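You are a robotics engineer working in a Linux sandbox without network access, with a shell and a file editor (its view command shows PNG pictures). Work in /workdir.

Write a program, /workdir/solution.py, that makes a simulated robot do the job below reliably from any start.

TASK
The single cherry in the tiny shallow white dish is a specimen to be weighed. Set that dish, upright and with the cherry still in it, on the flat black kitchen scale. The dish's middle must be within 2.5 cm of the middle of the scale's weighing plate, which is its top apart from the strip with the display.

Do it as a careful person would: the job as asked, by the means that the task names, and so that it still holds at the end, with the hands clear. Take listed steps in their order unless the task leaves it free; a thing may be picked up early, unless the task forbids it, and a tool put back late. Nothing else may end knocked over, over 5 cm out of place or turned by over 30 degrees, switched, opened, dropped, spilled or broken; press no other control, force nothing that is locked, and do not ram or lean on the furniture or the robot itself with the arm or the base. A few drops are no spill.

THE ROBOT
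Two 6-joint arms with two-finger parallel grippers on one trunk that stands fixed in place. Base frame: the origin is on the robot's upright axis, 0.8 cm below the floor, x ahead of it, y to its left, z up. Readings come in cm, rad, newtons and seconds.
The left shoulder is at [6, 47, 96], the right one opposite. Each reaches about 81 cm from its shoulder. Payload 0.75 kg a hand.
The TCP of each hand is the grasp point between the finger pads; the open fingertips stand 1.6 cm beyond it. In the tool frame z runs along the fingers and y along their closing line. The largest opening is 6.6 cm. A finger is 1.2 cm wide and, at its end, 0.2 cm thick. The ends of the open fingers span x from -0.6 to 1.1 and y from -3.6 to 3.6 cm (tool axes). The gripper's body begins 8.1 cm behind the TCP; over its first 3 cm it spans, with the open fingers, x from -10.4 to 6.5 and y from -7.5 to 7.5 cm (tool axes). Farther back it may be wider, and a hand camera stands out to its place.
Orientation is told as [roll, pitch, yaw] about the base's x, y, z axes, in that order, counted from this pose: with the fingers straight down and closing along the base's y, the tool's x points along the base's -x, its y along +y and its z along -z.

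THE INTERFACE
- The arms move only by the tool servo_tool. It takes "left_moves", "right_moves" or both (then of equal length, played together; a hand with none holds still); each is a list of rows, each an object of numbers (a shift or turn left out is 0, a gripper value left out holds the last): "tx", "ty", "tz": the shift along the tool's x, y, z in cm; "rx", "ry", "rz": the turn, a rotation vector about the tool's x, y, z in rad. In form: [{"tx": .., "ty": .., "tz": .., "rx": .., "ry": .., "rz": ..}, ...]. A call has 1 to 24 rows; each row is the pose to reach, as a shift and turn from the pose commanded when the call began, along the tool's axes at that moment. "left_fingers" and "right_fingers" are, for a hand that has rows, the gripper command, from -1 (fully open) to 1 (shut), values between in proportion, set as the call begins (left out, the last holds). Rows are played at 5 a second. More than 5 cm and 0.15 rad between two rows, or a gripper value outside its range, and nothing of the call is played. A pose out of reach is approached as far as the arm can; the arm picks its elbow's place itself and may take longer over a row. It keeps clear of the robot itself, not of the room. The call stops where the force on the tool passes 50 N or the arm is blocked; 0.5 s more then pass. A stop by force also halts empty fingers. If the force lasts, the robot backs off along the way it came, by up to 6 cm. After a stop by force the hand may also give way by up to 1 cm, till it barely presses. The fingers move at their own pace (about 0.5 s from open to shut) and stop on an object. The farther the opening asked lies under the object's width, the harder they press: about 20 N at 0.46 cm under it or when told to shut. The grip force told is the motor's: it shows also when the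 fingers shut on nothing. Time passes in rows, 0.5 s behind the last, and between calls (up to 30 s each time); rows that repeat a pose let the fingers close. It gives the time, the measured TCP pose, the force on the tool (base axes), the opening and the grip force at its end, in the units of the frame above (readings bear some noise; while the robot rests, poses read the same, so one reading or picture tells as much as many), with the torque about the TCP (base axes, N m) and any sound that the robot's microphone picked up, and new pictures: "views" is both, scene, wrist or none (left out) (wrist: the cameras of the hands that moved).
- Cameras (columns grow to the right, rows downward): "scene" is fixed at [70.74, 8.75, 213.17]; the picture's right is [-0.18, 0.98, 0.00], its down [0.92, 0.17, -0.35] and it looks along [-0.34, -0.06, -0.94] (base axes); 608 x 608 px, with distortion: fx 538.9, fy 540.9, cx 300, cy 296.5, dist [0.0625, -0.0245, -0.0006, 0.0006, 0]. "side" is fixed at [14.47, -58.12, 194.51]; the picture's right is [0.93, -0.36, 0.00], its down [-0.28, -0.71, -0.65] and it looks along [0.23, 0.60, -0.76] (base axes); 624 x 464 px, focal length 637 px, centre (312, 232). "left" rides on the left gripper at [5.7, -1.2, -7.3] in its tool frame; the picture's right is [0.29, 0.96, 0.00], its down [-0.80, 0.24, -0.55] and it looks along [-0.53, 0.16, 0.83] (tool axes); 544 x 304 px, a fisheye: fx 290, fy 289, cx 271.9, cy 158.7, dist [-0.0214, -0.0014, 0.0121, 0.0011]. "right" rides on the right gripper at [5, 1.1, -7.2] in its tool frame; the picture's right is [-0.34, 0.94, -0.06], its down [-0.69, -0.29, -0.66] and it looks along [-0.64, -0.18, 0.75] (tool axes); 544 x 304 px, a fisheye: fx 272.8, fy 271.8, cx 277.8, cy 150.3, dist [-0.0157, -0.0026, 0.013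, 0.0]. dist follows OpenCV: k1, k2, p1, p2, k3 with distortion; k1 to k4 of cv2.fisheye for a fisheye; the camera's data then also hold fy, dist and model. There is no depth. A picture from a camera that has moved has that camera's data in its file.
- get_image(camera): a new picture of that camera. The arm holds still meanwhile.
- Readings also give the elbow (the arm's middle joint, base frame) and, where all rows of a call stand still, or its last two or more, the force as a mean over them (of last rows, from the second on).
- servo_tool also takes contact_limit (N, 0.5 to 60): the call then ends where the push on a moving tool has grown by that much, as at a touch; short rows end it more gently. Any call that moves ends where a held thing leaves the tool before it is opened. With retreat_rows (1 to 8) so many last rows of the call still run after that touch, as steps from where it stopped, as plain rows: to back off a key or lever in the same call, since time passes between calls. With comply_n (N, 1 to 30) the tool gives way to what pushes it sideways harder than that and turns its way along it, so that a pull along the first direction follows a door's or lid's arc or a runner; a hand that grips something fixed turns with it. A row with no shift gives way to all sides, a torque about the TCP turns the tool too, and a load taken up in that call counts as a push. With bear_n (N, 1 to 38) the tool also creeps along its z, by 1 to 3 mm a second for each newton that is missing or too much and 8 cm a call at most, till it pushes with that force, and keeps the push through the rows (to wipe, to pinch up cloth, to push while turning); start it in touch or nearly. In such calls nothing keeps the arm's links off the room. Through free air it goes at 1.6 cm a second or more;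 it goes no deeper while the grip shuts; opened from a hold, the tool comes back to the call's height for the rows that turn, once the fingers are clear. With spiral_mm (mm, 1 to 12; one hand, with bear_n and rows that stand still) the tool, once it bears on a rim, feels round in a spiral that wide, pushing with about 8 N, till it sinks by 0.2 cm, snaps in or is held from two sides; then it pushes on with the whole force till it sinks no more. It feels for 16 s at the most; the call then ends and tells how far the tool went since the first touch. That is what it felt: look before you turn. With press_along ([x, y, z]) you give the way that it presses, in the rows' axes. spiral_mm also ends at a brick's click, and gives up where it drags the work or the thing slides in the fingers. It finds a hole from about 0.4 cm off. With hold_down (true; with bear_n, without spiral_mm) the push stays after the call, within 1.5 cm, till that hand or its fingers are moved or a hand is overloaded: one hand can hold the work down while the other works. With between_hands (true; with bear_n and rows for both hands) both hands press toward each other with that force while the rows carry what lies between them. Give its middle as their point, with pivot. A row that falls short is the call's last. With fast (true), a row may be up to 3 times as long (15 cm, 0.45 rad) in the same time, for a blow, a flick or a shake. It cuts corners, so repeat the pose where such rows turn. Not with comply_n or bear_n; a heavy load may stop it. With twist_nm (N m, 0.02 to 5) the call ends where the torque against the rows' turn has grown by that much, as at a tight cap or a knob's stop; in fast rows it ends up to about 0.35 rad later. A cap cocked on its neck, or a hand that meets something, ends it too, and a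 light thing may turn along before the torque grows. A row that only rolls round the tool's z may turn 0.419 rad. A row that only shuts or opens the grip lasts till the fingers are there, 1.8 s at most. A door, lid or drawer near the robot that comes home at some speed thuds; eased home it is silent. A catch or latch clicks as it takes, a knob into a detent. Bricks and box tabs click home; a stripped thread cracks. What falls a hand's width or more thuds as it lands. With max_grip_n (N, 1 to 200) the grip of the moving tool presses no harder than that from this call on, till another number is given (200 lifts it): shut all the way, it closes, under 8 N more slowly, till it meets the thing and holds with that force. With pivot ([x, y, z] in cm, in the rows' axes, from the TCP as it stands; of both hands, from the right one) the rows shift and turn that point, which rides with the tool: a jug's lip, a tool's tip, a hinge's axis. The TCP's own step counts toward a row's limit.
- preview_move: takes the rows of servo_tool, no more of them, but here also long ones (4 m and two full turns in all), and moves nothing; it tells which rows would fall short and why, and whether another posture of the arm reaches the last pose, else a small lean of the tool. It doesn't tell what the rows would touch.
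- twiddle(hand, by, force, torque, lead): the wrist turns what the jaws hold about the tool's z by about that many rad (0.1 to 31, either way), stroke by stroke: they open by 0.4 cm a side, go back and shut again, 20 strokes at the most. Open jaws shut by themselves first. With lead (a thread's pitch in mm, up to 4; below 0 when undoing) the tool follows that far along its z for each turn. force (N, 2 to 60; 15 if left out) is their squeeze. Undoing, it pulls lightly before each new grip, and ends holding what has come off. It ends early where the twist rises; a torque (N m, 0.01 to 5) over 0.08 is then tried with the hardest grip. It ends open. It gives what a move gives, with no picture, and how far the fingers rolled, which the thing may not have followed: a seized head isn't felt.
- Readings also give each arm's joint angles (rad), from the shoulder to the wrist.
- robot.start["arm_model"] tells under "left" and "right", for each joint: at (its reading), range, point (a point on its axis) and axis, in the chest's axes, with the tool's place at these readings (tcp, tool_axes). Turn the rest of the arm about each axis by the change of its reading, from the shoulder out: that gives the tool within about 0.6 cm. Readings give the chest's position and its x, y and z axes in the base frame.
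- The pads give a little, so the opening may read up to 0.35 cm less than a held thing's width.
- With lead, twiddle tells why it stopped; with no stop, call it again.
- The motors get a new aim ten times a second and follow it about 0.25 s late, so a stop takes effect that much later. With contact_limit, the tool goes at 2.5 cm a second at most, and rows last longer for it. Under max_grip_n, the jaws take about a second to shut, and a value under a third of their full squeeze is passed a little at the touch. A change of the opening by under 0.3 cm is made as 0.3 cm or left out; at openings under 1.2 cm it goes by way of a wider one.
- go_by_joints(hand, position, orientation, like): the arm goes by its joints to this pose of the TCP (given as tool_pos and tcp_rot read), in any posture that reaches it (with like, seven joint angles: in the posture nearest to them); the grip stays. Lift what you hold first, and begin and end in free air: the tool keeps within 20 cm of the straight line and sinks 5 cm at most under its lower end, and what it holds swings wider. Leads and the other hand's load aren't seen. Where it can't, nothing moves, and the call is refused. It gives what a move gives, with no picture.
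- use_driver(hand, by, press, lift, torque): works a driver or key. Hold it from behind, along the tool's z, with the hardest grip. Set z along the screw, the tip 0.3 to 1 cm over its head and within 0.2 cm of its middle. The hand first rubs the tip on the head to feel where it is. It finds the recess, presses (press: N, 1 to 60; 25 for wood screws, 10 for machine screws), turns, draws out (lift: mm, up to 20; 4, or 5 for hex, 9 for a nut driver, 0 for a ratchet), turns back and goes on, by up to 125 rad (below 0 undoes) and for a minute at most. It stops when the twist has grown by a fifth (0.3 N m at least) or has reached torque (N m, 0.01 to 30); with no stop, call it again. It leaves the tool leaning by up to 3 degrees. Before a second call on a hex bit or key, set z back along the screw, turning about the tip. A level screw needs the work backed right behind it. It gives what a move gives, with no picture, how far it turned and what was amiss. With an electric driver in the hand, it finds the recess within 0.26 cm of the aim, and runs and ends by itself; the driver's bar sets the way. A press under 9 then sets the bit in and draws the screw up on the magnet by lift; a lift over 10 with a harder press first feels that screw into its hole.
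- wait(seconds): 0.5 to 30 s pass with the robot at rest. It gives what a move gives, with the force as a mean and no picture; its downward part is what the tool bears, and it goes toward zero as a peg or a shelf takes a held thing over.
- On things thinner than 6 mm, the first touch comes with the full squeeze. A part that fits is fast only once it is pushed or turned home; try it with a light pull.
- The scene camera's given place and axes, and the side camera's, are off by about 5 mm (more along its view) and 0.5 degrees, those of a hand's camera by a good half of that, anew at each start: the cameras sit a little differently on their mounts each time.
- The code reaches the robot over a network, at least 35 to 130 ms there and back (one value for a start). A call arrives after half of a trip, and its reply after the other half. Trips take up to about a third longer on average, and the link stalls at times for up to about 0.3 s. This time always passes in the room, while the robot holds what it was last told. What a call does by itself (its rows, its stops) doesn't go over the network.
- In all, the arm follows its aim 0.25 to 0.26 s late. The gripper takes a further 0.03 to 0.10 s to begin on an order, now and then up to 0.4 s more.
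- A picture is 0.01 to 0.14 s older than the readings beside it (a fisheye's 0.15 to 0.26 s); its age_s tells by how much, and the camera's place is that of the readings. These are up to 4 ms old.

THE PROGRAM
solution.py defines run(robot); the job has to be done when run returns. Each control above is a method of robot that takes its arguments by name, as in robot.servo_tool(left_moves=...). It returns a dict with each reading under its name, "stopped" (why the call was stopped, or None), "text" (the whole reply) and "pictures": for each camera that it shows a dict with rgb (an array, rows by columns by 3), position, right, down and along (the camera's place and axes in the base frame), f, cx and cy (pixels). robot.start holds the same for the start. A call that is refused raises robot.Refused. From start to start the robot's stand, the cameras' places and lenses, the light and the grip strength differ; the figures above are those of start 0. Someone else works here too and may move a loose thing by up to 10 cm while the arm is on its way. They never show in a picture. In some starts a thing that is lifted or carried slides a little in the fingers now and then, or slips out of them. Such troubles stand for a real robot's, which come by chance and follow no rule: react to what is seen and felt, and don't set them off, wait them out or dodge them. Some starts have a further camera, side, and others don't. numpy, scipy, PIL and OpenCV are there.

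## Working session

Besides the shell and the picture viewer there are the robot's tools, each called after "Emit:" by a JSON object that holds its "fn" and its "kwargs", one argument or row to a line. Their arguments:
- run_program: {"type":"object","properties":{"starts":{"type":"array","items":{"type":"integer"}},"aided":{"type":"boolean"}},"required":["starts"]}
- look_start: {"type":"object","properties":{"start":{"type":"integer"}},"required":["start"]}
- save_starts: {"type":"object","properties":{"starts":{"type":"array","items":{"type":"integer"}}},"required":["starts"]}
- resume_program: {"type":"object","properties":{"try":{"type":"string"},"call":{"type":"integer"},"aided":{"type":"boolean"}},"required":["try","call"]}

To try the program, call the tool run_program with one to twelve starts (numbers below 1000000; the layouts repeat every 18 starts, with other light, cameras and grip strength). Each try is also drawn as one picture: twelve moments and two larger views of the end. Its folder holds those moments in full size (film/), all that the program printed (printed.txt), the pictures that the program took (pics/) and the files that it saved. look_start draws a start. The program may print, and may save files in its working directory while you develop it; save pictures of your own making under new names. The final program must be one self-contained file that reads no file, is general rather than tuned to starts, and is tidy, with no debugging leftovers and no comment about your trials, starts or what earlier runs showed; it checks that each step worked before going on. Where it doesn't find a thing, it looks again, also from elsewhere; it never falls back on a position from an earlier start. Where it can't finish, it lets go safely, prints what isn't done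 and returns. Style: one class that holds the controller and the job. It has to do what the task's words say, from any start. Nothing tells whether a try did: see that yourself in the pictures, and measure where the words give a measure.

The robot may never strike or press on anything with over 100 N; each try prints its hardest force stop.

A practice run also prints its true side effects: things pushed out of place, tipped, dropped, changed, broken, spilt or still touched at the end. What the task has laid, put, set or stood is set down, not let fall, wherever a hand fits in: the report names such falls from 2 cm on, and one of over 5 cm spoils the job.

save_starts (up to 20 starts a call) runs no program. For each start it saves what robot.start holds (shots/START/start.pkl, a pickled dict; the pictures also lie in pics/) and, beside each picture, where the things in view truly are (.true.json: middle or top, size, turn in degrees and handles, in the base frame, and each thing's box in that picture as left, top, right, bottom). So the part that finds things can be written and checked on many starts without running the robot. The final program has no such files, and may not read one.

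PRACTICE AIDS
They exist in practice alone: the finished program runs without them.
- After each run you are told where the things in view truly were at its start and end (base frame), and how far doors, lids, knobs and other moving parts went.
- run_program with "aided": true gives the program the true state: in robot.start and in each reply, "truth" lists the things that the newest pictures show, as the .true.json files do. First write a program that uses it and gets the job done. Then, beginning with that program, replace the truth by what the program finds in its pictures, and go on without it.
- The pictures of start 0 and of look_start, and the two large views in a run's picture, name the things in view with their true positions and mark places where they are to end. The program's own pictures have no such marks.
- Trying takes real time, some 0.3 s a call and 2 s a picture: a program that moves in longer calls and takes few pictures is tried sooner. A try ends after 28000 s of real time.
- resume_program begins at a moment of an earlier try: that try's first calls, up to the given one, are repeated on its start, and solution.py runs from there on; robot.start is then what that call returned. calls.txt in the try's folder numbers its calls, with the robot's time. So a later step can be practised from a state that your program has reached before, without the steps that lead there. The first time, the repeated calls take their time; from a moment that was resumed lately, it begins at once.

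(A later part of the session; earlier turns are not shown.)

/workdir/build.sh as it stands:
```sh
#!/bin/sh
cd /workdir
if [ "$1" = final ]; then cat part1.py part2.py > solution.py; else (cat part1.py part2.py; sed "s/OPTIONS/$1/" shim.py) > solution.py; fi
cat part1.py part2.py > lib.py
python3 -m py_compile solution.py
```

View /workdir/runs/016_start987654/film.png

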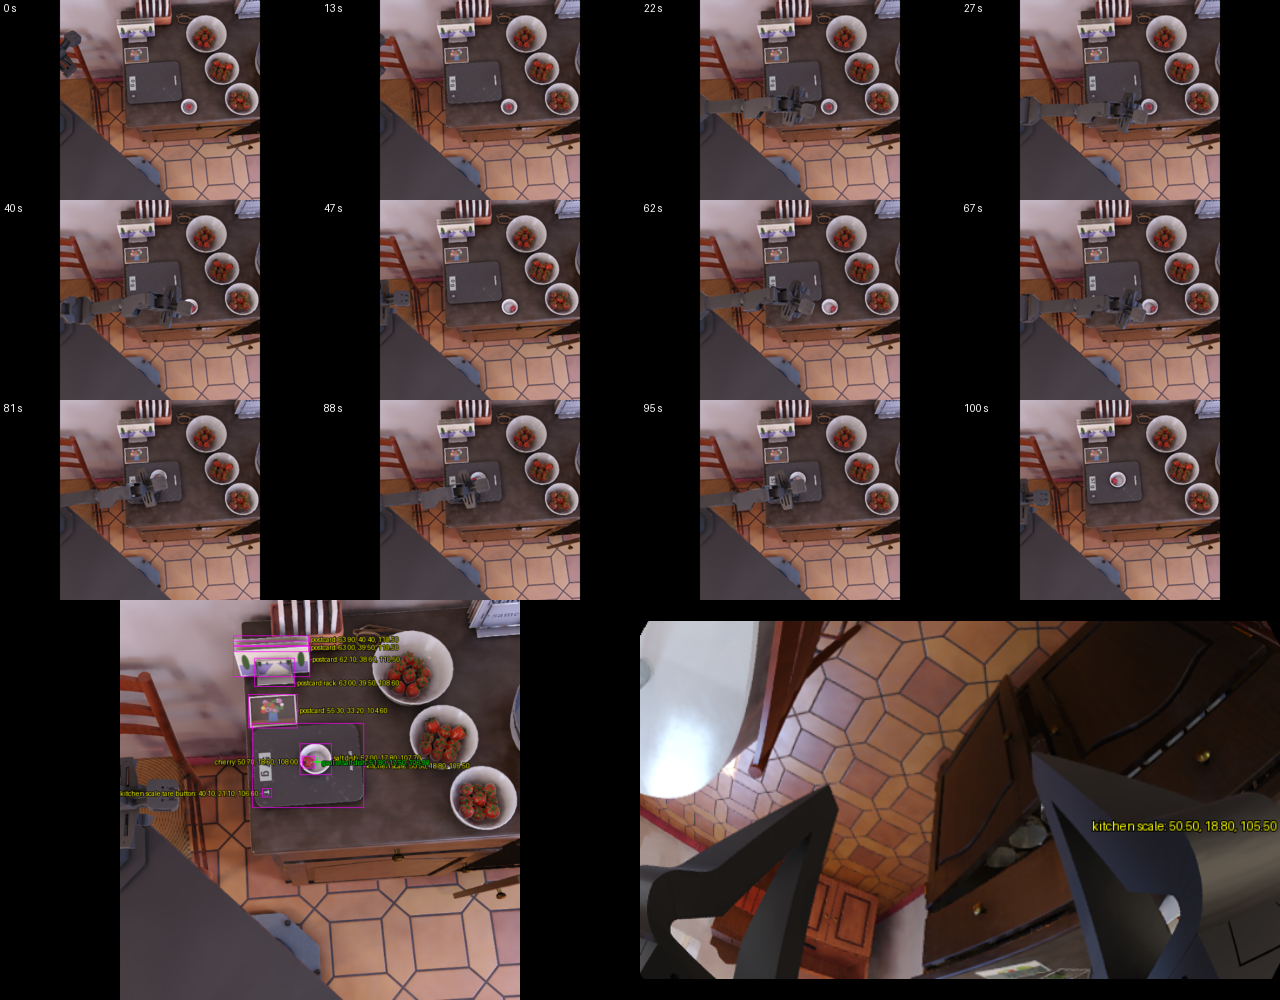

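View /workdir/ends016.png

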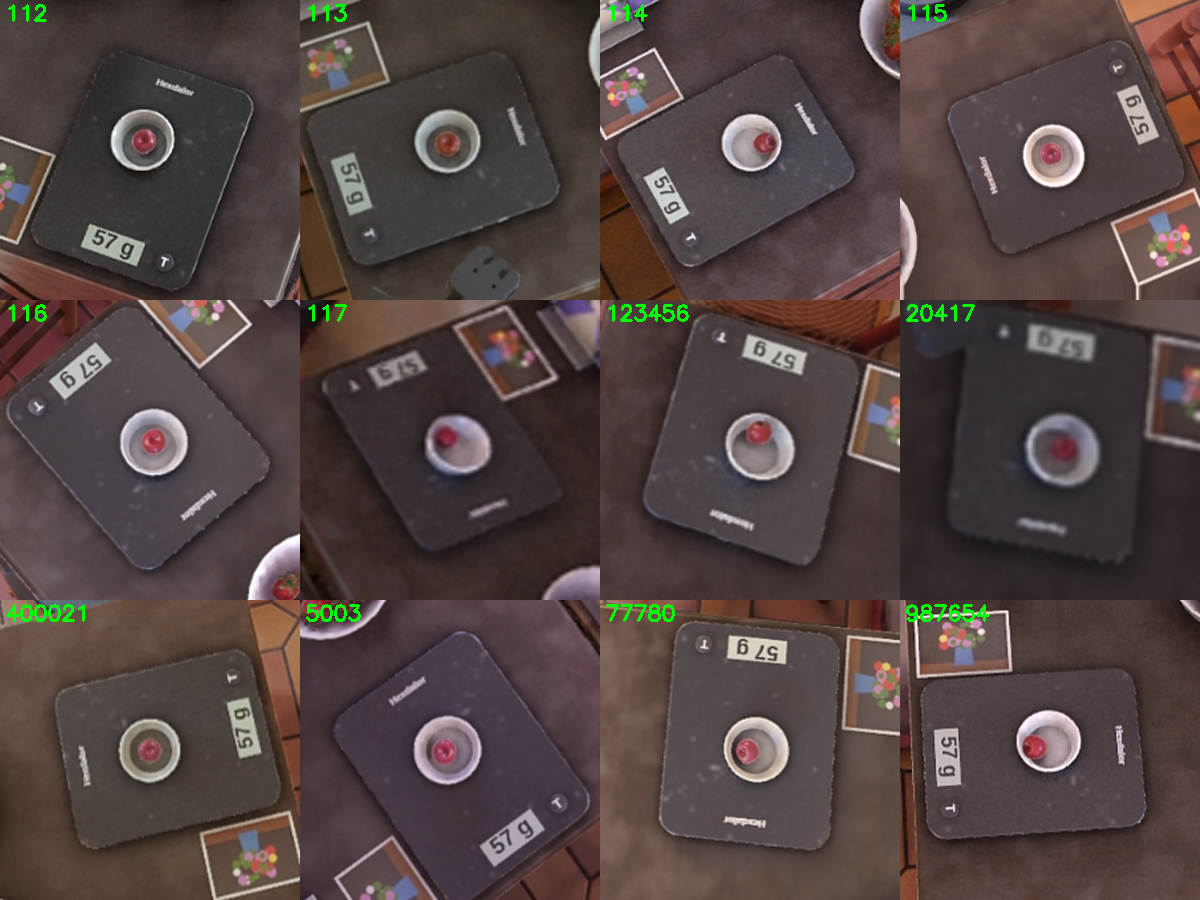

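Emit:
{"fn": "run_program", "kwargs": {
  "starts": [2011,3118,8642,15151,31416,64009,99991,271828,333333,555001,700313,864210]
}}

```text
start 2011: the program ran to its end; ended at 220 s after 63 calls; force stops 0; side effects: none; picture: runs/017_start2011/film.png
truly, at the start (base frame, cm): salt dish middle [62.3, -7.0, 108.2], turned 79.0 degrees; kitchen scale pan top [61.5, 10.5, 108.9], turned -133.0 degrees; kitchen scale tare button middle [49.3, 13.8, 109.1], slid to -0.0 (shut 0.0, open 0.2); postcard middle [64.5, 26.9, 107.0], turned -43.0 degrees; postcard middle [71.4, 32.7, 113.1], turned -43.0 degrees; postcard middle [72.2, 33.6, 113.1], turned -43.0 degrees; postcard rack middle [72.3, 33.6, 111.1], turned -133.0 degrees; postcard middle [73.1, 34.6, 113.1], turned -43.0 degrees
truly, at the end (base frame, cm): salt dish middle [67.9, -3.5, 108.2], turned 83.0 degrees; kitchen scale pan top [61.5, 10.5, 108.9], turned -133.0 degrees; kitchen scale tare button middle [49.3, 13.8, 109.1], slid to -0.0 (shut 0.0, open 0.2); postcard middle [64.5, 26.9, 107.0], turned -43.0 degrees
truly, parts that move: kitchen scale tare button slides from 0 (shut) to 2 (open) mm: -0 at the start, -0 to -0 on the way, -0 at the end; sideboard cutlery drawer slides from 0 (shut) to 323 (open) mm: 0 at the start, 0 to 0 on the way, 0 at the end
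Trouble in transfer: the fingers did not come in line with the dish.
Trouble in transfer: the hand did not get where it should.
Trouble in withdraw: the hand did not get where it should.
Trouble in withdraw: the hand did not get where it should.
Trouble in transfer: the hand did not get where it should.
Trouble in withdraw: the hand did not get where it should.
Trouble in withdraw: the hand did not get where it should.
Trouble in transfer: no arm gets there.
Trouble in withdraw: the hand did not get where it should.
Trouble in transfer: no arm gets there.
Trouble in transfer: no arm gets there.
Trouble in transfer: no arm gets there.
Trouble in transfer: no arm gets there.
Not done: the dish is 15.4 cm from the middle of the plate, with its cherry.

start 3118: the program ran to its end; ended at 96 s after 46 calls; force stops 0; side effects: none; picture: runs/017_start3118/film.png
truly, at the start (base frame, cm): salt dish middle [55.9, 4.5, 104.2], turned 79.0 degrees; kitchen scale pan top [55.2, 21.1, 104.9], turned -133.0 degrees; kitchen scale tare button middle [43.6, 24.3, 105.0], slid to -0.0 (shut 0.0, open 0.2); postcard middle [58.2, 36.7, 103.1], turned -43.0 degrees; postcard middle [64.7, 42.2, 108.8], turned -43.0 degrees; kitchen scale middle [53.9, 22.4, 104.0], turned -133.0 degrees; postcard middle [65.6, 43.1, 108.8], turned -43.0 degrees; postcard middle [66.4, 44.0, 108.8], turned -43.0 degrees; postcard rack middle [65.6, 43.1, 107.0], turned -133.0 degrees; memo pencil middle [67.9, 59.7, 129.0], turned -133.0 degrees; seed booklet cover middle [72.6, 47.7, 109.5], turned to 0.0 degrees (shut 0.0, open 175.0); seed booklet middle [73.0, 47.4, 109.5], turned -133.0 degrees; receipt book cover middle [74.6, 45.8, 110.1], turned to -0.0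 degrees (shut 0.0, open 175.0)
truly, at the end (base frame, cm): salt dish middle [55.2, 21.2, 106.1], turned 72.0 degrees; kitchen scale pan top [55.2, 21.1, 104.9], turned -133.0 degrees; kitchen scale tare button middle [43.6, 24.3, 105.0], slid to -0.0 (shut 0.0, open 0.2); kitchen scale middle [53.9, 22.4, 104.0], turned -133.0 degrees; cherry middle [55.7, 20.9, 106.4], turned -78.0 degrees; postcard middle [58.2, 36.7, 103.1], turned -43.0 degrees
truly, parts that move: kitchen scale tare button slides from 0 (shut) to 2 (open) mm: -0 at the start, -0 to -0 on the way, -0 at the end; seed booklet cover turns from 0 (shut) to 175 (open) degrees: 0 at the start, 0 to 0 on the way, 0 at the end; receipt book cover turns from 0 (shut) to 175 (open) degrees: -0 at the start, -0 to -0 on the way, -0 at the end; sideboard cutlery drawer slides from 0 (shut) to 308 (open) mm: 0 at the start, 0 to 0 on the way, 0 at the end
Trouble in transfer: the arm was stopped (stopped in row 7 (left hand): the held thing left the tool; the commanded pose is now the measured one).
Done: the dish is 0.0 cm from the middle of the plate, with its cherry.

start 8642: the program ran to its end; ended at 60 s after 31 calls; force stops 0; side effects: none; picture: runs/017_start8642/film.png
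truly, at the start (base frame, cm): salt dish middle [53.3, 2.5, 103.5], turned 78.0 degrees; kitchen scale pan top [52.8, 19.3, 104.1], turned -134.0 degrees; kitchen scale tare button middle [41.2, 22.6, 104.3], slid to -0.0 (shut 0.0, open 0.2); postcard middle [55.9, 34.9, 102.3], turned -44.0 degrees; postcard middle [62.6, 40.4, 108.1], turned -44.0 degrees; postcard middle [63.4, 41.2, 108.1], turned -44.0 degrees; postcard middle [64.3, 42.1, 108.1], turned -44.0 degrees; postcard rack middle [63.5, 41.3, 106.3], turned -134.0 degrees; kitchen scale middle [51.5, 20.6, 103.2], turned -134.0 degrees; memo pencil middle [65.9, 57.9, 128.4], turned -162.0 degrees; seed booklet cover middle [70.5, 45.8, 108.8], turned to 0.0 degrees (shut 0.0, open 175.0); seed booklet middle [71.0, 45.5, 108.8], turned -134.0 degrees; receipt book cover middle [72.5, 43.9, 109.4], turned to -0.0 degrees (shut 0.0, open 175.0); receipt book middle [72.9, 43.6, 109.5], turned -134.0 degrees
truly, at the end (base frame, cm): salt dish middle [53.0, 19.3, 105.3], turned 97.0 degrees; kitchen scale pan top [52.8, 19.3, 104.1], turned -134.0 degrees; kitchen scale tare button middle [41.2, 22.6, 104.3], slid to -0.0 (shut 0.0, open 0.2); kitchen scale middle [51.5, 20.6, 103.2], turned -134.0 degrees; cherry middle [52.6, 19.8, 105.7], turned -87.0 degrees; postcard middle [55.9, 34.9, 102.3], turned -44.0 degrees; postcard middle [62.6, 40.4, 108.1], turned -44.0 degrees; postcard middle [63.4, 41.2, 108.1], turned -44.0 degrees
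truly, parts that move: kitchen scale tare button slides from 0 (shut) to 2 (open) mm: -0 at the start, -0 to -0 on the way, -0 at the end; seed booklet cover turns from 0 (shut) to 175 (open) degrees: 0 at the start, 0 to 0 on the way, 0 at the end; receipt book cover turns from 0 (shut) to 175 (open) degrees: -0 at the start, -0 to -0 on the way, -0 at the end; sideboard cutlery drawer slides from 0 (shut) to 310 (open) mm: 0 at the start, 0 to 0 on the way, 0 at the end
Done: the dish is 0.2 cm from the middle of the plate, with its cherry.

start 15151: the program ran to its end; ended at 124 s after 59 calls; force stops 0; side effects: none; picture: runs/017_start15151/film.png
truly, at the start (base frame, cm): salt dish middle [62.3, -7.0, 108.2], turned 79.0 degrees; kitchen scale pan top [61.5, 10.5, 108.9], turned -133.0 degrees; kitchen scale tare button middle [49.3, 13.8, 109.1], slid to -0.0 (shut 0.0, open 0.2); postcard middle [64.5, 26.9, 107.0], turned -43.0 degrees; postcard middle [71.4, 32.7, 113.1], turned -43.0 degrees; postcard middle [72.2, 33.6, 113.1], turned -43.0 degrees; postcard rack middle [72.3, 33.6, 111.1], turned -133.0 degrees; postcard middle [73.1, 34.6, 113.1], turned -43.0 degrees
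truly, at the end (base frame, cm): salt dish middle [61.8, 10.3, 110.2], turned 77.0 degrees; kitchen scale pan top [61.5, 10.5, 108.9], turned -133.0 degrees; kitchen scale tare button middle [49.3, 13.8, 109.1], slid to -0.0 (shut 0.0, open 0.2); postcard middle [64.5, 26.9, 107.0], turned -43.0 degrees; kitchen scale middle [60.1, 11.8, 108.0], turned -133.0 degrees
truly, parts that move: kitchen scale tare button slides from 0 (shut) to 2 (open) mm: -0 at the start, -0 to -0 on the way, -0 at the end; sideboard cutlery drawer slides from 0 (shut) to 323 (open) mm: 0 at the start, 0 to 0 on the way, 0 at the end; seed booklet cover turns from 0 (shut) to 175 (open) degrees: 0 at the start, 0 to 0 on the way, 0 at the end
Done: the dish is 0.3 cm from the middle of the plate, with its cherry.

start 31416: the program ran to its end; ended at 146 s after 60 calls; force stops 0; side effects: none; picture: runs/017_start31416/film.png
truly, at the start (base frame, cm): salt dish middle [62.7, -4.6, 96.9], turned 78.0 degrees; kitchen scale pan top [62.2, 11.0, 97.6], turned -134.0 degrees; kitchen scale tare button middle [51.3, 14.1, 97.7], slid to -0.0 (shut 0.0, open 0.2); kitchen scale middle [60.9, 12.2, 96.7], turned -134.0 degrees; cherry middle [62.7, -4.6, 97.3], turned -134.0 degrees
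truly, at the end (base frame, cm): salt dish middle [62.5, 11.2, 98.7], turned 102.0 degrees; kitchen scale pan top [62.2, 11.0, 97.6], turned -134.0 degrees; kitchen scale tare button middle [51.3, 14.1, 97.7], slid to -0.0 (shut 0.0, open 0.2)
truly, parts that move: kitchen scale tare button slides from 0 (shut) to 2 (open) mm: -0 at the start, -0 to -0 on the way, -0 at the end; sideboard cutlery drawer slides from 0 (shut) to 289 (open) mm: 0 at the start, 0 to 0 on the way, 0 at the end
Trouble in transfer: the arm was stopped (stopped in row 10 (right hand): the held thing left the tool; the commanded pose is now the measured one).
Done: the dish is 0.2 cm from the middle of the plate, with its cherry.

start 64009: the program ran to its end; ended at 56 s after 29 calls; force stops 0; side effects: none; picture: runs/017_start64009/film.png
truly, at the start (base frame, cm): salt dish middle [53.3, 63.2, 103.1], turned 125.0 degrees; kitchen scale pan top [40.6, 74.2, 103.8], turned -87.0 degrees; kitchen scale tare button middle [30.3, 67.9, 103.9], slid to -0.0 (shut 0.0, open 0.2)
truly, at the end (base frame, cm): salt dish middle [41.2, 74.2, 105.0], turned 147.0 degrees; kitchen scale pan top [40.6, 74.2, 103.8], turned -87.0 degrees; kitchen scale tare button middle [30.3, 67.9, 103.9], slid to -0.0 (shut 0.0, open 0.2); cherry middle [41.1, 74.3, 105.3], turned -67.0 degrees; kitchen scale middle [38.8, 74.1, 102.9], turned -87.0 degrees; postcard middle [31.3, 87.0, 102.0], turned 3.0 degrees; postcard middle [31.8, 95.6, 107.8], turned 3.0 degrees; strawberry middle [59.5, 76.9, 104.4], turned 135.0 degrees; strawberry middle [61.3, 75.0, 103.9], turned -14.0 degrees; postcard middle [31.8, 96.8, 107.8], turned 3.0 degrees; strawberry middle [63.4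, 73.7, 104.7], turned 73.0 degrees
truly, parts that move: kitchen scale tare button slides from 0 (shut) to 2 (open) mm: -0 at the start, -0 to -0 on the way, -0 at the end
Done: the dish is 0.6 cm from the middle of the plate, with its cherry.

start 99991: the program ran to its end; ended at 62 s after 30 calls; force stops 0; side effects: none; picture: runs/017_start99991/film.png
truly, at the start (base frame, cm): salt dish middle [53.3, 63.2, 103.1], turned 125.0 degrees; kitchen scale pan top [40.6, 74.2, 103.8], turned -87.0 degrees; kitchen scale tare button middle [30.3, 67.9, 103.9], slid to -0.0 (shut 0.0, open 0.2); postcard middle [31.3, 87.0, 102.0], turned 3.0 degrees; kitchen scale middle [38.8, 74.1, 102.9], turned -87.0 degrees; postcard middle [31.8, 95.6, 107.8], turned 3.0 degrees; postcard middle [31.8, 96.8, 107.8], turned 3.0 degrees; postcard middle [31.7, 98.0, 107.8], turned 3.0 degrees; postcard rack middle [31.8, 96.8, 105.9], turned -87.0 degrees; memo pencil middle [21.2, 109.9, 128.0], turned -42.0 degrees; pencil string middle [21.2, 109.9, 136.9]; seed booklet cover middle [33.2, 105.1, 108.4], turned to 0.0 degrees (shut 0.0, open 175.0); seed booklet middle [33.7, 105.2, 108.5], turned -87.0 degrees; receipt book cover middle [35.9, 105.2, 109.1], turned to -0.0 degrees (shut 0.0, open 175.0); receipt book middle [36.5, 105.3, 109.1], turned -87.0 degrees; stamp book cover middle [38.6, 105.4, 109.7], turned to 0.0 degrees (shut 0.0, open 175.0)
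truly, at the end (base frame, cm): salt dish middle [40.6, 75.0, 105.0], turned 149.0 degrees; kitchen scale pan top [40.6, 74.2, 103.8], turned -87.0 degrees; kitchen scale tare button middle [30.3, 67.9, 103.9], slid to -0.0 (shut 0.0, open 0.2); kitchen scale middle [38.8, 74.1, 102.9], turned -87.0 degrees; cherry middle [40.0, 76.2, 105.3], turned -61.0 degrees; postcard middle [31.3, 87.0, 102.0], turned 3.0 degrees; postcard middle [31.8, 95.6, 107.8], turned 3.0 degrees; strawberry middle [59.5, 76.9, 104.4], turned 135.0 degrees; postcard middle [31.8, 96.8, 107.8], turned 3.0 degrees; strawberry middle [61.3, 75.0, 103.9], turned -14.0 degrees; postcard middle [31.7, 98.0, 107.8], turned 3.0 degrees; strawberry middle [63.4, 73.7, 104.7], turned 73.0 degrees; postcard rack middle [31.8, 96.8, 105.9], turned -87.0 degrees
truly, parts that move: kitchen scale tare button slides from 0 (shut) to 2 (open) mm: -0 at the start, -0 to -0 on the way, -0 at the end; seed booklet cover turns from 0 (shut) to 175 (open) degrees: 0 at the start, 0 to 0 on the way, 0 at the end; receipt book cover turns from 0 (shut) to 175 (open) degrees: -0 at the start, -0 to -0 on the way, -0 at the end; stamp book cover turns from 0 (shut) to 175 (open) degrees: 0 at the start, 0 to 0 on the way, 0 at the end
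Done: the dish is 0.8 cm from the middle of the plate, with its cherry.

start 271828: the program ran to its end; ended at 62 s after 32 calls; force stops 0; side effects: none; picture: runs/017_start271828/film.png
truly, at the start (base frame, cm): salt dish middle [54.3, 0.6, 107.8], turned 76.0 degrees; kitchen scale pan top [54.6, 17.9, 108.5], turned -136.0 degrees; kitchen scale tare button middle [42.7, 21.9, 108.6], slid to -0.0 (shut 0.0, open 0.2); postcard middle [58.5, 33.9, 106.6], turned -46.0 degrees; postcard middle [65.6, 39.2, 112.6], turned -46.0 degrees; kitchen scale middle [53.2, 19.3, 107.5], turned -136.0 degrees; postcard middle [66.5, 40.1, 112.6], turned -46.0 degrees; postcard rack middle [66.5, 40.1, 110.7], turned -136.0 degrees; postcard middle [67.4, 41.0, 112.6], turned -46.0 degrees; seed booklet cover middle [74.1, 44.5, 113.3], turned to 0.0 degrees (shut 0.0, open 175.0); seed booklet middle [74.5, 44.2, 113.3], turned -136.0 degrees
truly, at the end (base frame, cm): salt dish middle [54.8, 17.9, 109.7], turned 106.0 degrees; kitchen scale pan top [54.6, 17.9, 108.5], turned -136.0 degrees; kitchen scale tare button middle [42.7, 21.9, 108.6], slid to -0.0 (shut 0.0, open 0.2); kitchen scale middle [53.2, 19.3, 107.5], turned -136.0 degrees; cherry middle [55.0, 18.2, 110.0], turned -104.0 degrees; postcard middle [58.5, 33.9, 106.6], turned -46.0 degrees
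truly, parts that move: kitchen scale tare button slides from 0 (shut) to 2 (open) mm: -0 at the start, -0 to -0 on the way, -0 at the end; seed booklet cover turns from 0 (shut) to 175 (open) degrees: 0 at the start, 0 to 0 on the way, 0 at the end
Done: the dish is 0.2 cm from the middle of the plate, with its cherry.

start 333333: the program ran to its end; ended at 57 s after 30 calls; force stops 0; side effects: none; picture: runs/017_start333333/film.png
truly, at the start (base frame, cm): salt dish middle [52.8, 45.7, 94.1], turned 123.0 degrees; kitchen scale pan top [41.8, 56.1, 94.7], turned -89.0 degrees; kitchen scale tare button middle [32.3, 50.8, 94.8], slid to -0.0 (shut 0.0, open 0.2); kitchen scale middle [40.1, 56.1, 93.9], turned -89.0 degrees; cherry middle [52.8, 45.7, 94.4], turned -89.0 degrees; postcard middle [33.9, 68.0, 93.1], turned 1.0 degrees; postcard middle [34.7, 75.7, 98.3], turned 1.0 degrees; fork middle [38.0, 50.7, 74.5], turned 91.0 degrees; postcard middle [34.7, 76.8, 98.3], turned 1.0 degrees; strawberry middle [60.4, 57.3, 95.2], turned 140.0 degrees; fork middle [41.3, 50.7, 74.5], turned 91.0 degrees; postcard middle [34.6, 77.9, 98.3], turned 1.0 degrees; strawberry middle [62.2, 55.8, 94.8], turned -10.0 degrees
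truly, at the end (base frame, cm): salt dish middle [42.3, 56.4, 95.8], turned 129.0 degrees; kitchen scale pan top [41.8, 56.1, 94.7], turned -89.0 degrees; kitchen scale tare button middle [32.3, 50.8, 94.8], slid to -0.0 (shut 0.0, open 0.2); cherry middle [42.0, 56.6, 96.1], turned -71.0 degrees; kitchen scale middle [40.1, 56.1, 93.9], turned -89.0 degrees; postcard middle [33.9, 68.0, 93.1], turned 1.0 degrees; postcard middle [34.7, 75.7, 98.3], turned 1.0 degrees; postcard middle [34.7, 76.8, 98.3], turned 1.0 degrees; postcard middle [34.6, 77.9, 98.3], turned 1.0 degrees; postcard rack middle [34.7, 76.8, 96.6], turned -89.0 degrees; strawberry middle [60.4, 57.3, 95.2], turned 140.0 degrees
truly, parts that move: kitchen scale tare button slides from 0 (shut) to 2 (open) mm: -0 at the start, -0 to -0 on the way, -0 at the end; sideboard cutlery drawer slides from 0 (shut) to 278 (open) mm: 26 at the start, 26 to 26 on the way, 26 at the end
Done: the dish is 0.5 cm from the middle of the plate, with its cherry.

start 555001: the program ran to its end; ended at 59 s after 31 calls; force stops 0; side effects: none; picture: runs/017_start555001/film.png
truly, at the start (base frame, cm): salt dish middle [37.9, -13.5, 95.7], turned 26.0 degrees; kitchen scale pan top [49.9, -3.6, 96.3], turned 174.0 degrees; cherry middle [37.9, -13.5, 96.0], turned 174.0 degrees; strawberry middle [35.1, -29.7, 97.6], turned 58.0 degrees; strawberry middle [37.2, -30.3, 96.5], turned 145.0 degrees; strawberry middle [34.5, -32.0, 96.5], turned 7.0 degrees; strawberry middle [39.4, -30.9, 97.2], turned 100.0 degrees; dessert bowl middle [36.8, -32.7, 97.4], turned 117.0 degrees; strawberry middle [37.0, -32.7, 97.1], turned 96.0 degrees; strawberry middle [34.2, -34.4,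 97.5], turned 7.0 degrees; strawberry middle [46.9, -22.8, 96.9], turned 76.0 degrees; strawberry middle [39.1, -33.2, 96.4], turned -83.0 degrees; strawberry middle [46.4, -25.2, 96.4], turned -74.0 degrees; strawberry middle [46.3, -27.5, 97.2], turned 14.0 degrees; strawberry middle [36.4, -35.0, 96.4], turned -83.0 degrees; strawberry middle [38.5, -35.2, 97.3], turned -129.0 degrees
truly, at the end (base frame, cm): salt dish middle [50.6, -3.8, 97.4], turned 28.0 degrees; kitchen scale pan top [49.9, -3.6, 96.3], turned 174.0 degrees; strawberry middle [35.1, -29.7, 97.6], turned 58.0 degrees; strawberry middle [34.2, -34.4, 97.5], turned 7.0 degrees; strawberry middle [34.5, -32.0, 96.5], turned 7.0 degrees; dessert bowl middle [36.8, -32.7, 97.4], turned 117.0 degrees; strawberry middle [37.0, -32.7, 97.1], turned 96.0 degrees; strawberry middle [37.2, -30.3, 96.5], turned 145.0 degrees; strawberry middle [36.4, -35.0, 96.4], turned -83.0 degrees; strawberry middle [38.5, -35.2, 97.3], turned -129.0 degrees; strawberry middle [39.4, -30.9, 97.2], turned 100.0 degrees; strawberry middle [39.1, -33.2, 96.4], turned -83.0 degrees; half baguette middle [46.9, -46.0, 107.2]; strawberry middle [46.3, -27.5, 97.2], turned 14.0 degrees; strawberry middle [46.4, -25.2, 96.4], turned -74.0 degrees; strawberry middle [46.9, -22.8, 96.9], turned 76.0 degrees
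truly, parts that move: kitchen scale tare button slides from 0 (shut) to 2 (open) mm: -0 at the start, -0 to -0 on the way, -0 at the end
Done: the dish is 0.6 cm from the middle of the plate, with its cherry.

start 700313: the program ran to its end; ended at 58 s after 29 calls; force stops 0; side effects: none; picture: runs/017_start700313/film.png
truly, at the start (base frame, cm): salt dish middle [46.4, 66.0, 107.0], turned 119.0 degrees; kitchen scale pan top [34.8, 78.5, 107.7], turned -93.0 degrees; kitchen scale tare button middle [23.6, 73.2, 107.8], slid to -0.0 (shut 0.0, open 0.2); kitchen scale middle [32.9, 78.6, 106.7], turned -93.0 degrees; postcard middle [26.7, 92.5, 105.8], turned -3.0 degrees; postcard middle [28.2, 101.1, 111.7], turned -3.0 degrees; cherry middle [46.4, 66.0, 107.3], turned -93.0 degrees; postcard middle [28.2, 102.4, 111.7], turned -3.0 degrees; postcard rack middle [28.2, 102.4, 109.8], turned -93.0 degrees; postcard middle [28.3, 103.7, 111.7], turned -3.0 degrees; strawberry middle [54.9, 78.5, 108.2], turned 134.0 degrees; seed booklet cover middle [30.6, 110.7, 112.4], turned to 0.0 degrees (shut 0.0, open 175.0); seed booklet middle [31.1, 110.7, 112.4], turned -93.0 degrees; receipt book cover middle [33.4, 110.5, 113.0], turned to -0.0 degrees (shut 0.0, open 175.0); strawberry middle [56.7, 76.6, 107.8], turned -15.0 degrees; strawberry middle [56.2, 80.6, 107.7], turned 4.0 degrees
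truly, at the end (base frame, cm): salt dish middle [35.0, 78.7, 108.9], turned 131.0 degrees; kitchen scale pan top [34.8, 78.5, 107.7], turned -93.0 degrees; kitchen scale tare button middle [23.6, 73.2, 107.8], slid to -0.0 (shut 0.0, open 0.2); kitchen scale middle [32.9, 78.6, 106.7], turned -93.0 degrees; cherry middle [36.0, 79.3, 109.2], turned -136.0 degrees; postcard middle [26.7, 92.5, 105.8], turned -3.0 degrees; strawberry middle [54.9, 78.5, 108.2], turned 134.0 degrees; strawberry middle [56.7, 76.6, 107.8], turned -15.0 degrees; strawberry middle [58.9, 75.1, 108.5], turned 72.0 degrees; strawberry middle [56.2, 80.6, 107.7], turned 4.0 degrees; dessert bowl middle [58.4, 78.8, 108.9], turned 142.0 degrees; strawberry middle [58.4, 78.6, 107.7], turned 69.0 degrees; strawberry middle [64.4, 63.9, 109.1], turned 151.0 degrees; strawberry middle [60.6, 77.0, 107.9], turned 162.0 degrees; strawberry middle [64.9, 66.2, 107.8], turned -121.0 degrees; strawberry middle [58.1, 82.6, 108.5], turned -150.0 degrees
truly, parts that move: kitchen scale tare button slides from 0 (shut) to 2 (open) mm: -0 at the start, -0 to -0 on the way, -0 at the end; seed booklet cover turns from 0 (shut) to 175 (open) degrees: 0 at the start, 0 to 0 on the way, 0 at the end; receipt book cover turns from 0 (shut) to 175 (open) degrees: -0 at the start, -0 to -0 on the way, -0 at the end
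Done: the dish is 0.3 cm from the middle of the plate, with its cherry.

start 864210: the program ran to its end; ended at 59 s after 30 calls; force stops 0; side effects: none; picture: runs/017_start864210/film.png
truly, at the start (base frame, cm): salt dish middle [52.0, 0.5, 105.8], turned 77.0 degrees; kitchen scale pan top [51.8, 17.5, 106.5], turned -135.0 degrees; kitchen scale tare button middle [40.1, 21.1, 106.6], slid to -0.0 (shut 0.0, open 0.2); postcard middle [55.3, 33.2, 104.6], turned -45.0 degrees; postcard middle [62.1, 38.6, 110.5], turned -45.0 degrees; postcard middle [63.0, 39.5, 110.5], turned -45.0 degrees; postcard middle [63.9, 40.4, 110.5], turned -45.0 degrees; postcard rack middle [63.0, 39.5, 108.6], turned -135.0 degrees; kitchen scale middle [50.5, 18.8, 105.5], turned -135.0 degrees; seed booklet cover middle [70.3, 44.0, 111.2], turned to 0.0 degrees (shut 0.0, open 175.0); seed booklet middle [70.7, 43.6, 111.2], turned -135.0 degrees; receipt book cover middle [72.3, 42.0, 111.8], turned to -0.0 degrees (shut 0.0, open 175.0); receipt book middle [72.7, 41.7, 111.9], turned -135.0 degrees; stamp book cover middle [74.1, 40.1, 112.5], turned to 0.0 degrees (shut 0.0, open 175.0)
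truly, at the end (base frame, cm): salt dish middle [52.5, 17.7, 107.7], turned 100.0 degrees; kitchen scale pan top [51.8, 17.5, 106.5], turned -135.0 degrees; kitchen scale tare button middle [40.1, 21.1, 106.6], slid to -0.0 (shut 0.0, open 0.2); kitchen scale middle [50.5, 18.8, 105.5], turned -135.0 degrees; cherry middle [52.5, 17.8, 108.0], turned -107.0 degrees; postcard middle [55.3, 33.2, 104.6], turned -45.0 degrees; postcard middle [62.1, 38.6, 110.5], turned -45.0 degrees; postcard middle [63.0, 39.5, 110.5], turned -45.0 degrees; postcard middle [63.9, 40.4, 110.5], turned -45.0 degrees; postcard rack middle [63.0, 39.5, 108.6], turned -135.0 degrees
truly, parts that move: kitchen scale tare button slides from 0 (shut) to 2 (open) mm: -0 at the start, -0 to -0 on the way, -0 at the end; seed booklet cover turns from 0 (shut) to 175 (open) degrees: 0 at the start, 0 to 0 on the way, 0 at the end; receipt book cover turns from 0 (shut) to 175 (open) degrees: -0 at the start, -0 to -0 on the way, -0 at the end; stamp book cover turns from 0 (shut) to 175 (open) degrees: 0 at the start, 0 to 0 on the way, 0 at the end; sideboard cutlery drawer slides from 0 (shut) to 313 (open) mm: 0 at the start, 0 to 0 on the way, 0 at the end
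Done: the dish is 0.6 cm from the middle of the plate, with its cherry.
```

View /workdir/runs/017_start2011/film.png

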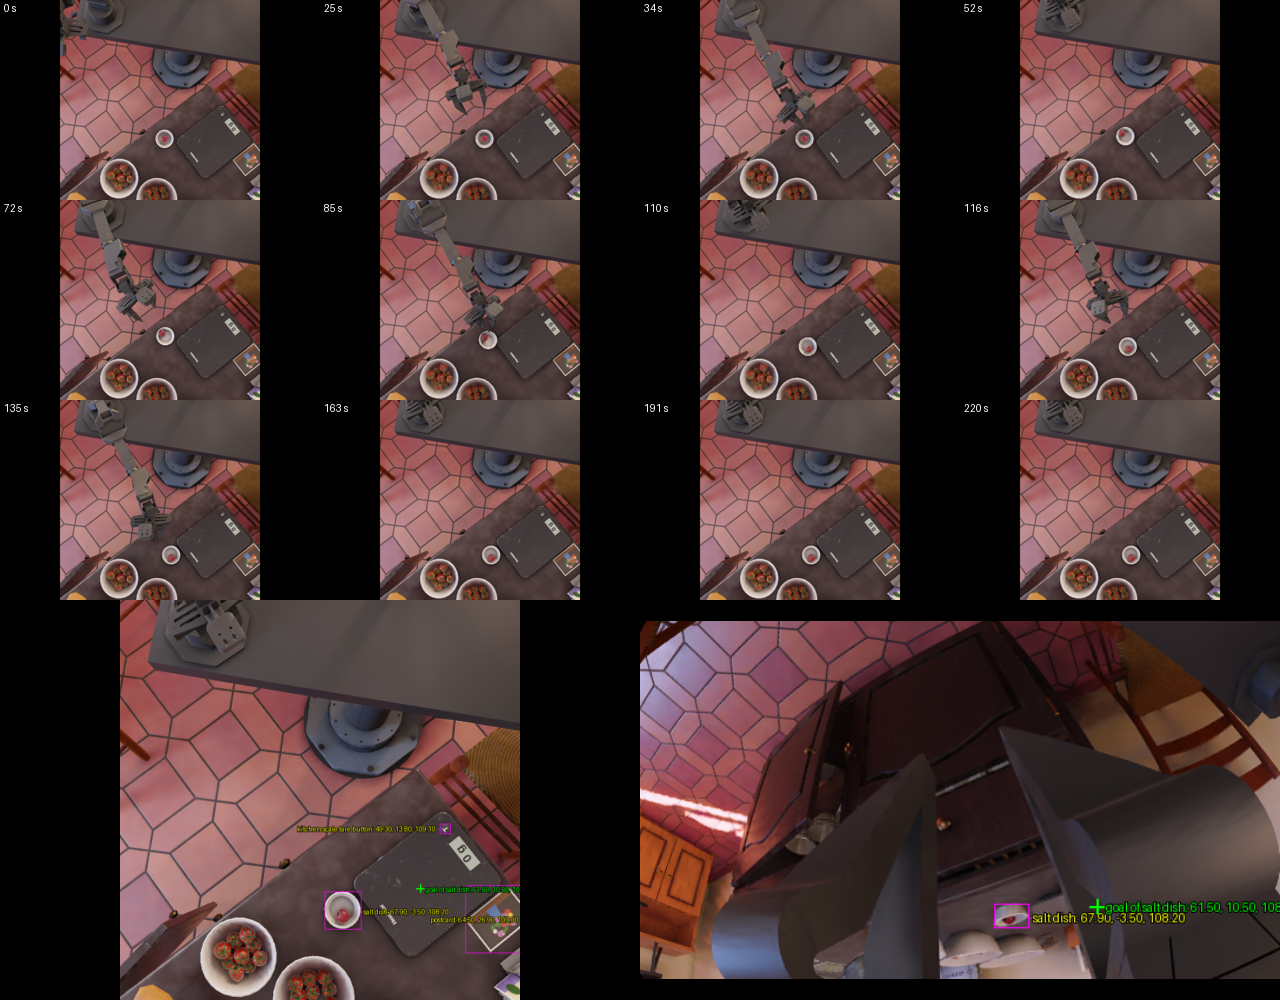

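```bash
cd /workdir; cat runs/017_start2011/calls.txt | tr '\n' ';'; echo; ls runs/017_start2011/pics/*.png | xargs -n1 basename | tr '\n' ' '; cat runs/017_start2011/pics/009_right.json 2>/dev/null | head -c 600
```

```text
1 0.1 s get_image;2 16.9 s servo_tool;3 18.4 s servo_tool;4 21.2 s servo_tool;5 25.2 s servo_tool;6 25.2 s get_image;7 26.4 s get_image;8 27.6 s get_image;9 34.0 s servo_tool;10 34.0 s get_image;11 35.8 s servo_tool;12 35.9 s get_image;13 38.5 s servo_tool;14 39.6 s servo_tool;15 40.8 s servo_tool;16 41.9 s servo_tool;17 42.0 s get_image;18 44.5 s servo_tool;19 46.3 s servo_tool;20 48.2 s servo_tool;21 52.0 s servo_tool;22 52.0 s get_image;23 68.1 s servo_tool;24 72.1 s servo_tool;25 72.2 s get_image;26 73.2 s get_image;27 74.5 s get_image;28 79.7 s servo_tool;29 79.8 s get_image;30 82.5 s servo_tool;31 84.0 s servo_tool;32 85.3 s servo_tool;33 86.7 s servo_tool;34 88.6 s servo_tool;35 90.8 s servo_tool;36 90.8 s get_image;37 109.7 s servo_tool;38 111.0 s servo_tool;39 112.4 s servo_tool;40 116.2 s servo_tool;41 116.3 s get_image;42 117.4 s get_image;43 118.6 s get_image;44 123.7 s servo_tool;45 123.8 s get_image;46 126.6 s servo_tool;47 127.9 s servo_tool;48 129.3 s servo_tool;49 130.6 s servo_tool;50 132.6 s servo_tool;51 134.7 s servo_tool;52 134.8 s get_image;53 151.4 s servo_tool;54 153.4 s servo_tool;55 155.0 s servo_tool;56 156.6 s servo_tool;57 158.7 s servo_tool;58 162.5 s servo_tool;59 162.5 s get_image;60 176.2 s get_image;61 191.0 s get_image;62 205.4 s get_image;63 220.1 s get_image;
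000_left.png 000_right.png 000_scene.png 000_side.png 001_scene.png 008_scene.png 009_right.png 010_right.png 013_right.png 015_right.png 021_right.png 028_scene.png 032_scene.png 033_right.png 034_right.png 037_right.png 046_scene.png 053_scene.png 054_right.png 055_right.png 058_right.png 066_scene.png 075_scene.png 076_scene.png 077_scene.png 078_scene.png 079_scene.png {"position": [43.16, -14.87, 114.33], "right": [-0.2716, 0.8921, 0.3611], "down": [0.076, -0.3542, 0.932], "along": [0.9594, 0.2805, 0.0284], "f": 270.8, "cx": 275.6, "cy": 153.9, "fy": 269.9, "dist": [-0.0368, 0.0298, 0.0127, 0.001], "model": "fisheye", "age_s": 0.228}
```

```bash
cd /workdir && cp solution.py final_v11.py && cp part1.py part1_v11.py && cp part2.py part2_v11.py && ./build.sh && python3 - <<'E'
from PIL import Image
import numpy as np,cv2
d='runs/017_start2011/pics/'
fs=['010','013','015','021','034','037']
ims=[np.array(Image.open(d+f+'_right.png').convert('RGB')) for f in fs]
for f,i in zip(fs,ims): cv2.putText(i,f,(5,20),0,0.7,(0,255,0),2)
Image.fromarray(np.vstack([np.hstack(ims[i:i+2]) for i in (0,2,4)])).save('m2011.png')
E
```

```text
(no output)
```

View /workdir/m2011.png

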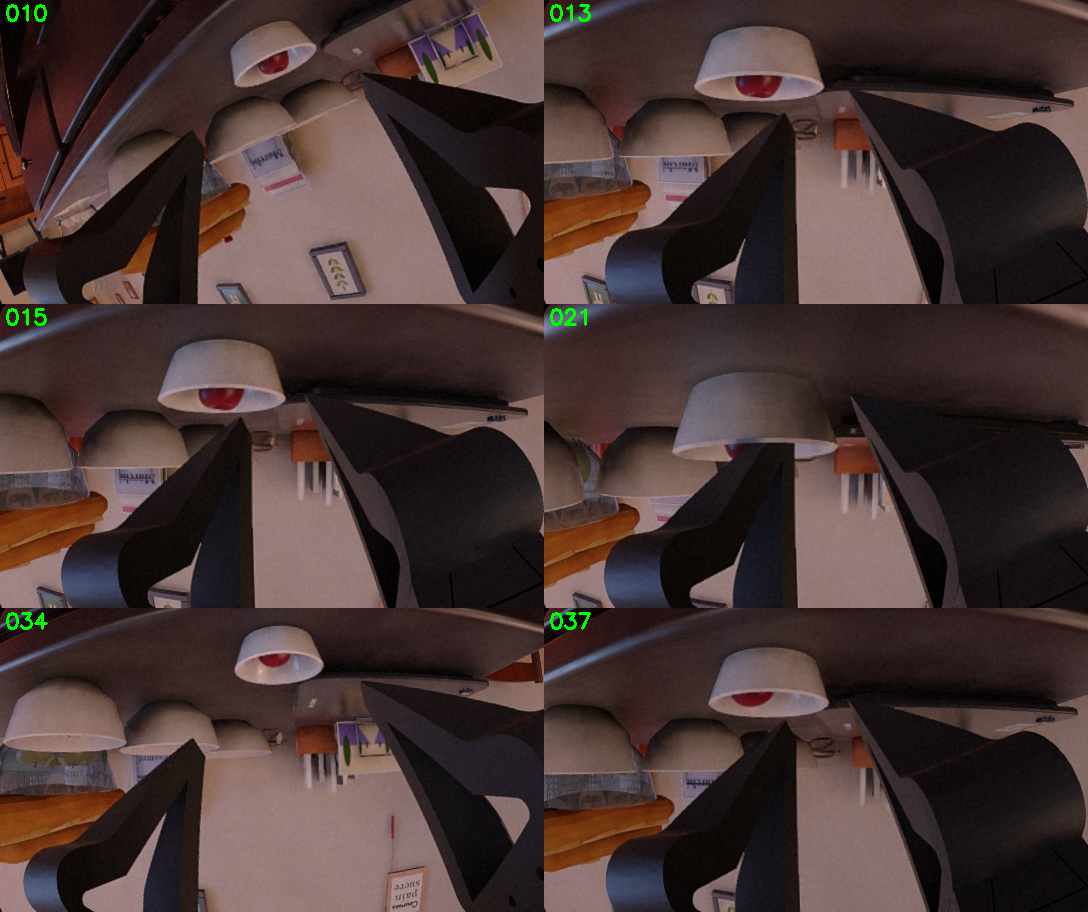

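Emit:
{"fn": "run_program", "kwargs": {
  "starts": [2011],
  "aided": true
}}

```text
start 2011: the program ran to its end; ended at 170 s after 82 calls; force stops 0; side effects: none; picture: runs/018_start2011/film.png
truly, at the start (base frame, cm): salt dish middle [62.3, -7.0, 108.2], turned 79.0 degrees; kitchen scale pan top [61.5, 10.5, 108.9], turned -133.0 degrees; kitchen scale tare button middle [49.3, 13.8, 109.1], slid to -0.0 (shut 0.0, open 0.2); postcard middle [64.5, 26.9, 107.0], turned -43.0 degrees; postcard middle [71.4, 32.7, 113.1], turned -43.0 degrees; postcard middle [72.2, 33.6, 113.1], turned -43.0 degrees; postcard rack middle [72.3, 33.6, 111.1], turned -133.0 degrees; postcard middle [73.1, 34.6, 113.1], turned -43.0 degrees
truly, at the end (base frame, cm): salt dish middle [61.6, 10.5, 110.2], turned 88.0 degrees; kitchen scale pan top [61.5, 10.5, 108.9], turned -133.0 degrees; kitchen scale tare button middle [49.3, 13.8, 109.1], slid to -0.0 (shut 0.0, open 0.2); postcard middle [64.5, 26.9, 107.0], turned -43.0 degrees; kitchen scale middle [60.1, 11.8, 108.0], turned -133.0 degrees
truly, parts that move: kitchen scale tare button slides from 0 (shut) to 2 (open) mm: -0 at the start, -0 to -0 on the way, -0 at the end; sideboard cutlery drawer slides from 0 (shut) to 323 (open) mm: 0 at the start, 0 to 0 on the way, 0 at the end; seed booklet cover turns from 0 (shut) to 175 (open) degrees: 0 at the start, 0 to 0 on the way, 0 at the end
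Trouble in transfer: the fingers did not come in line with the dish.
Done: the dish is 0.1 cm from the middle of the plate, with its cherry.
```

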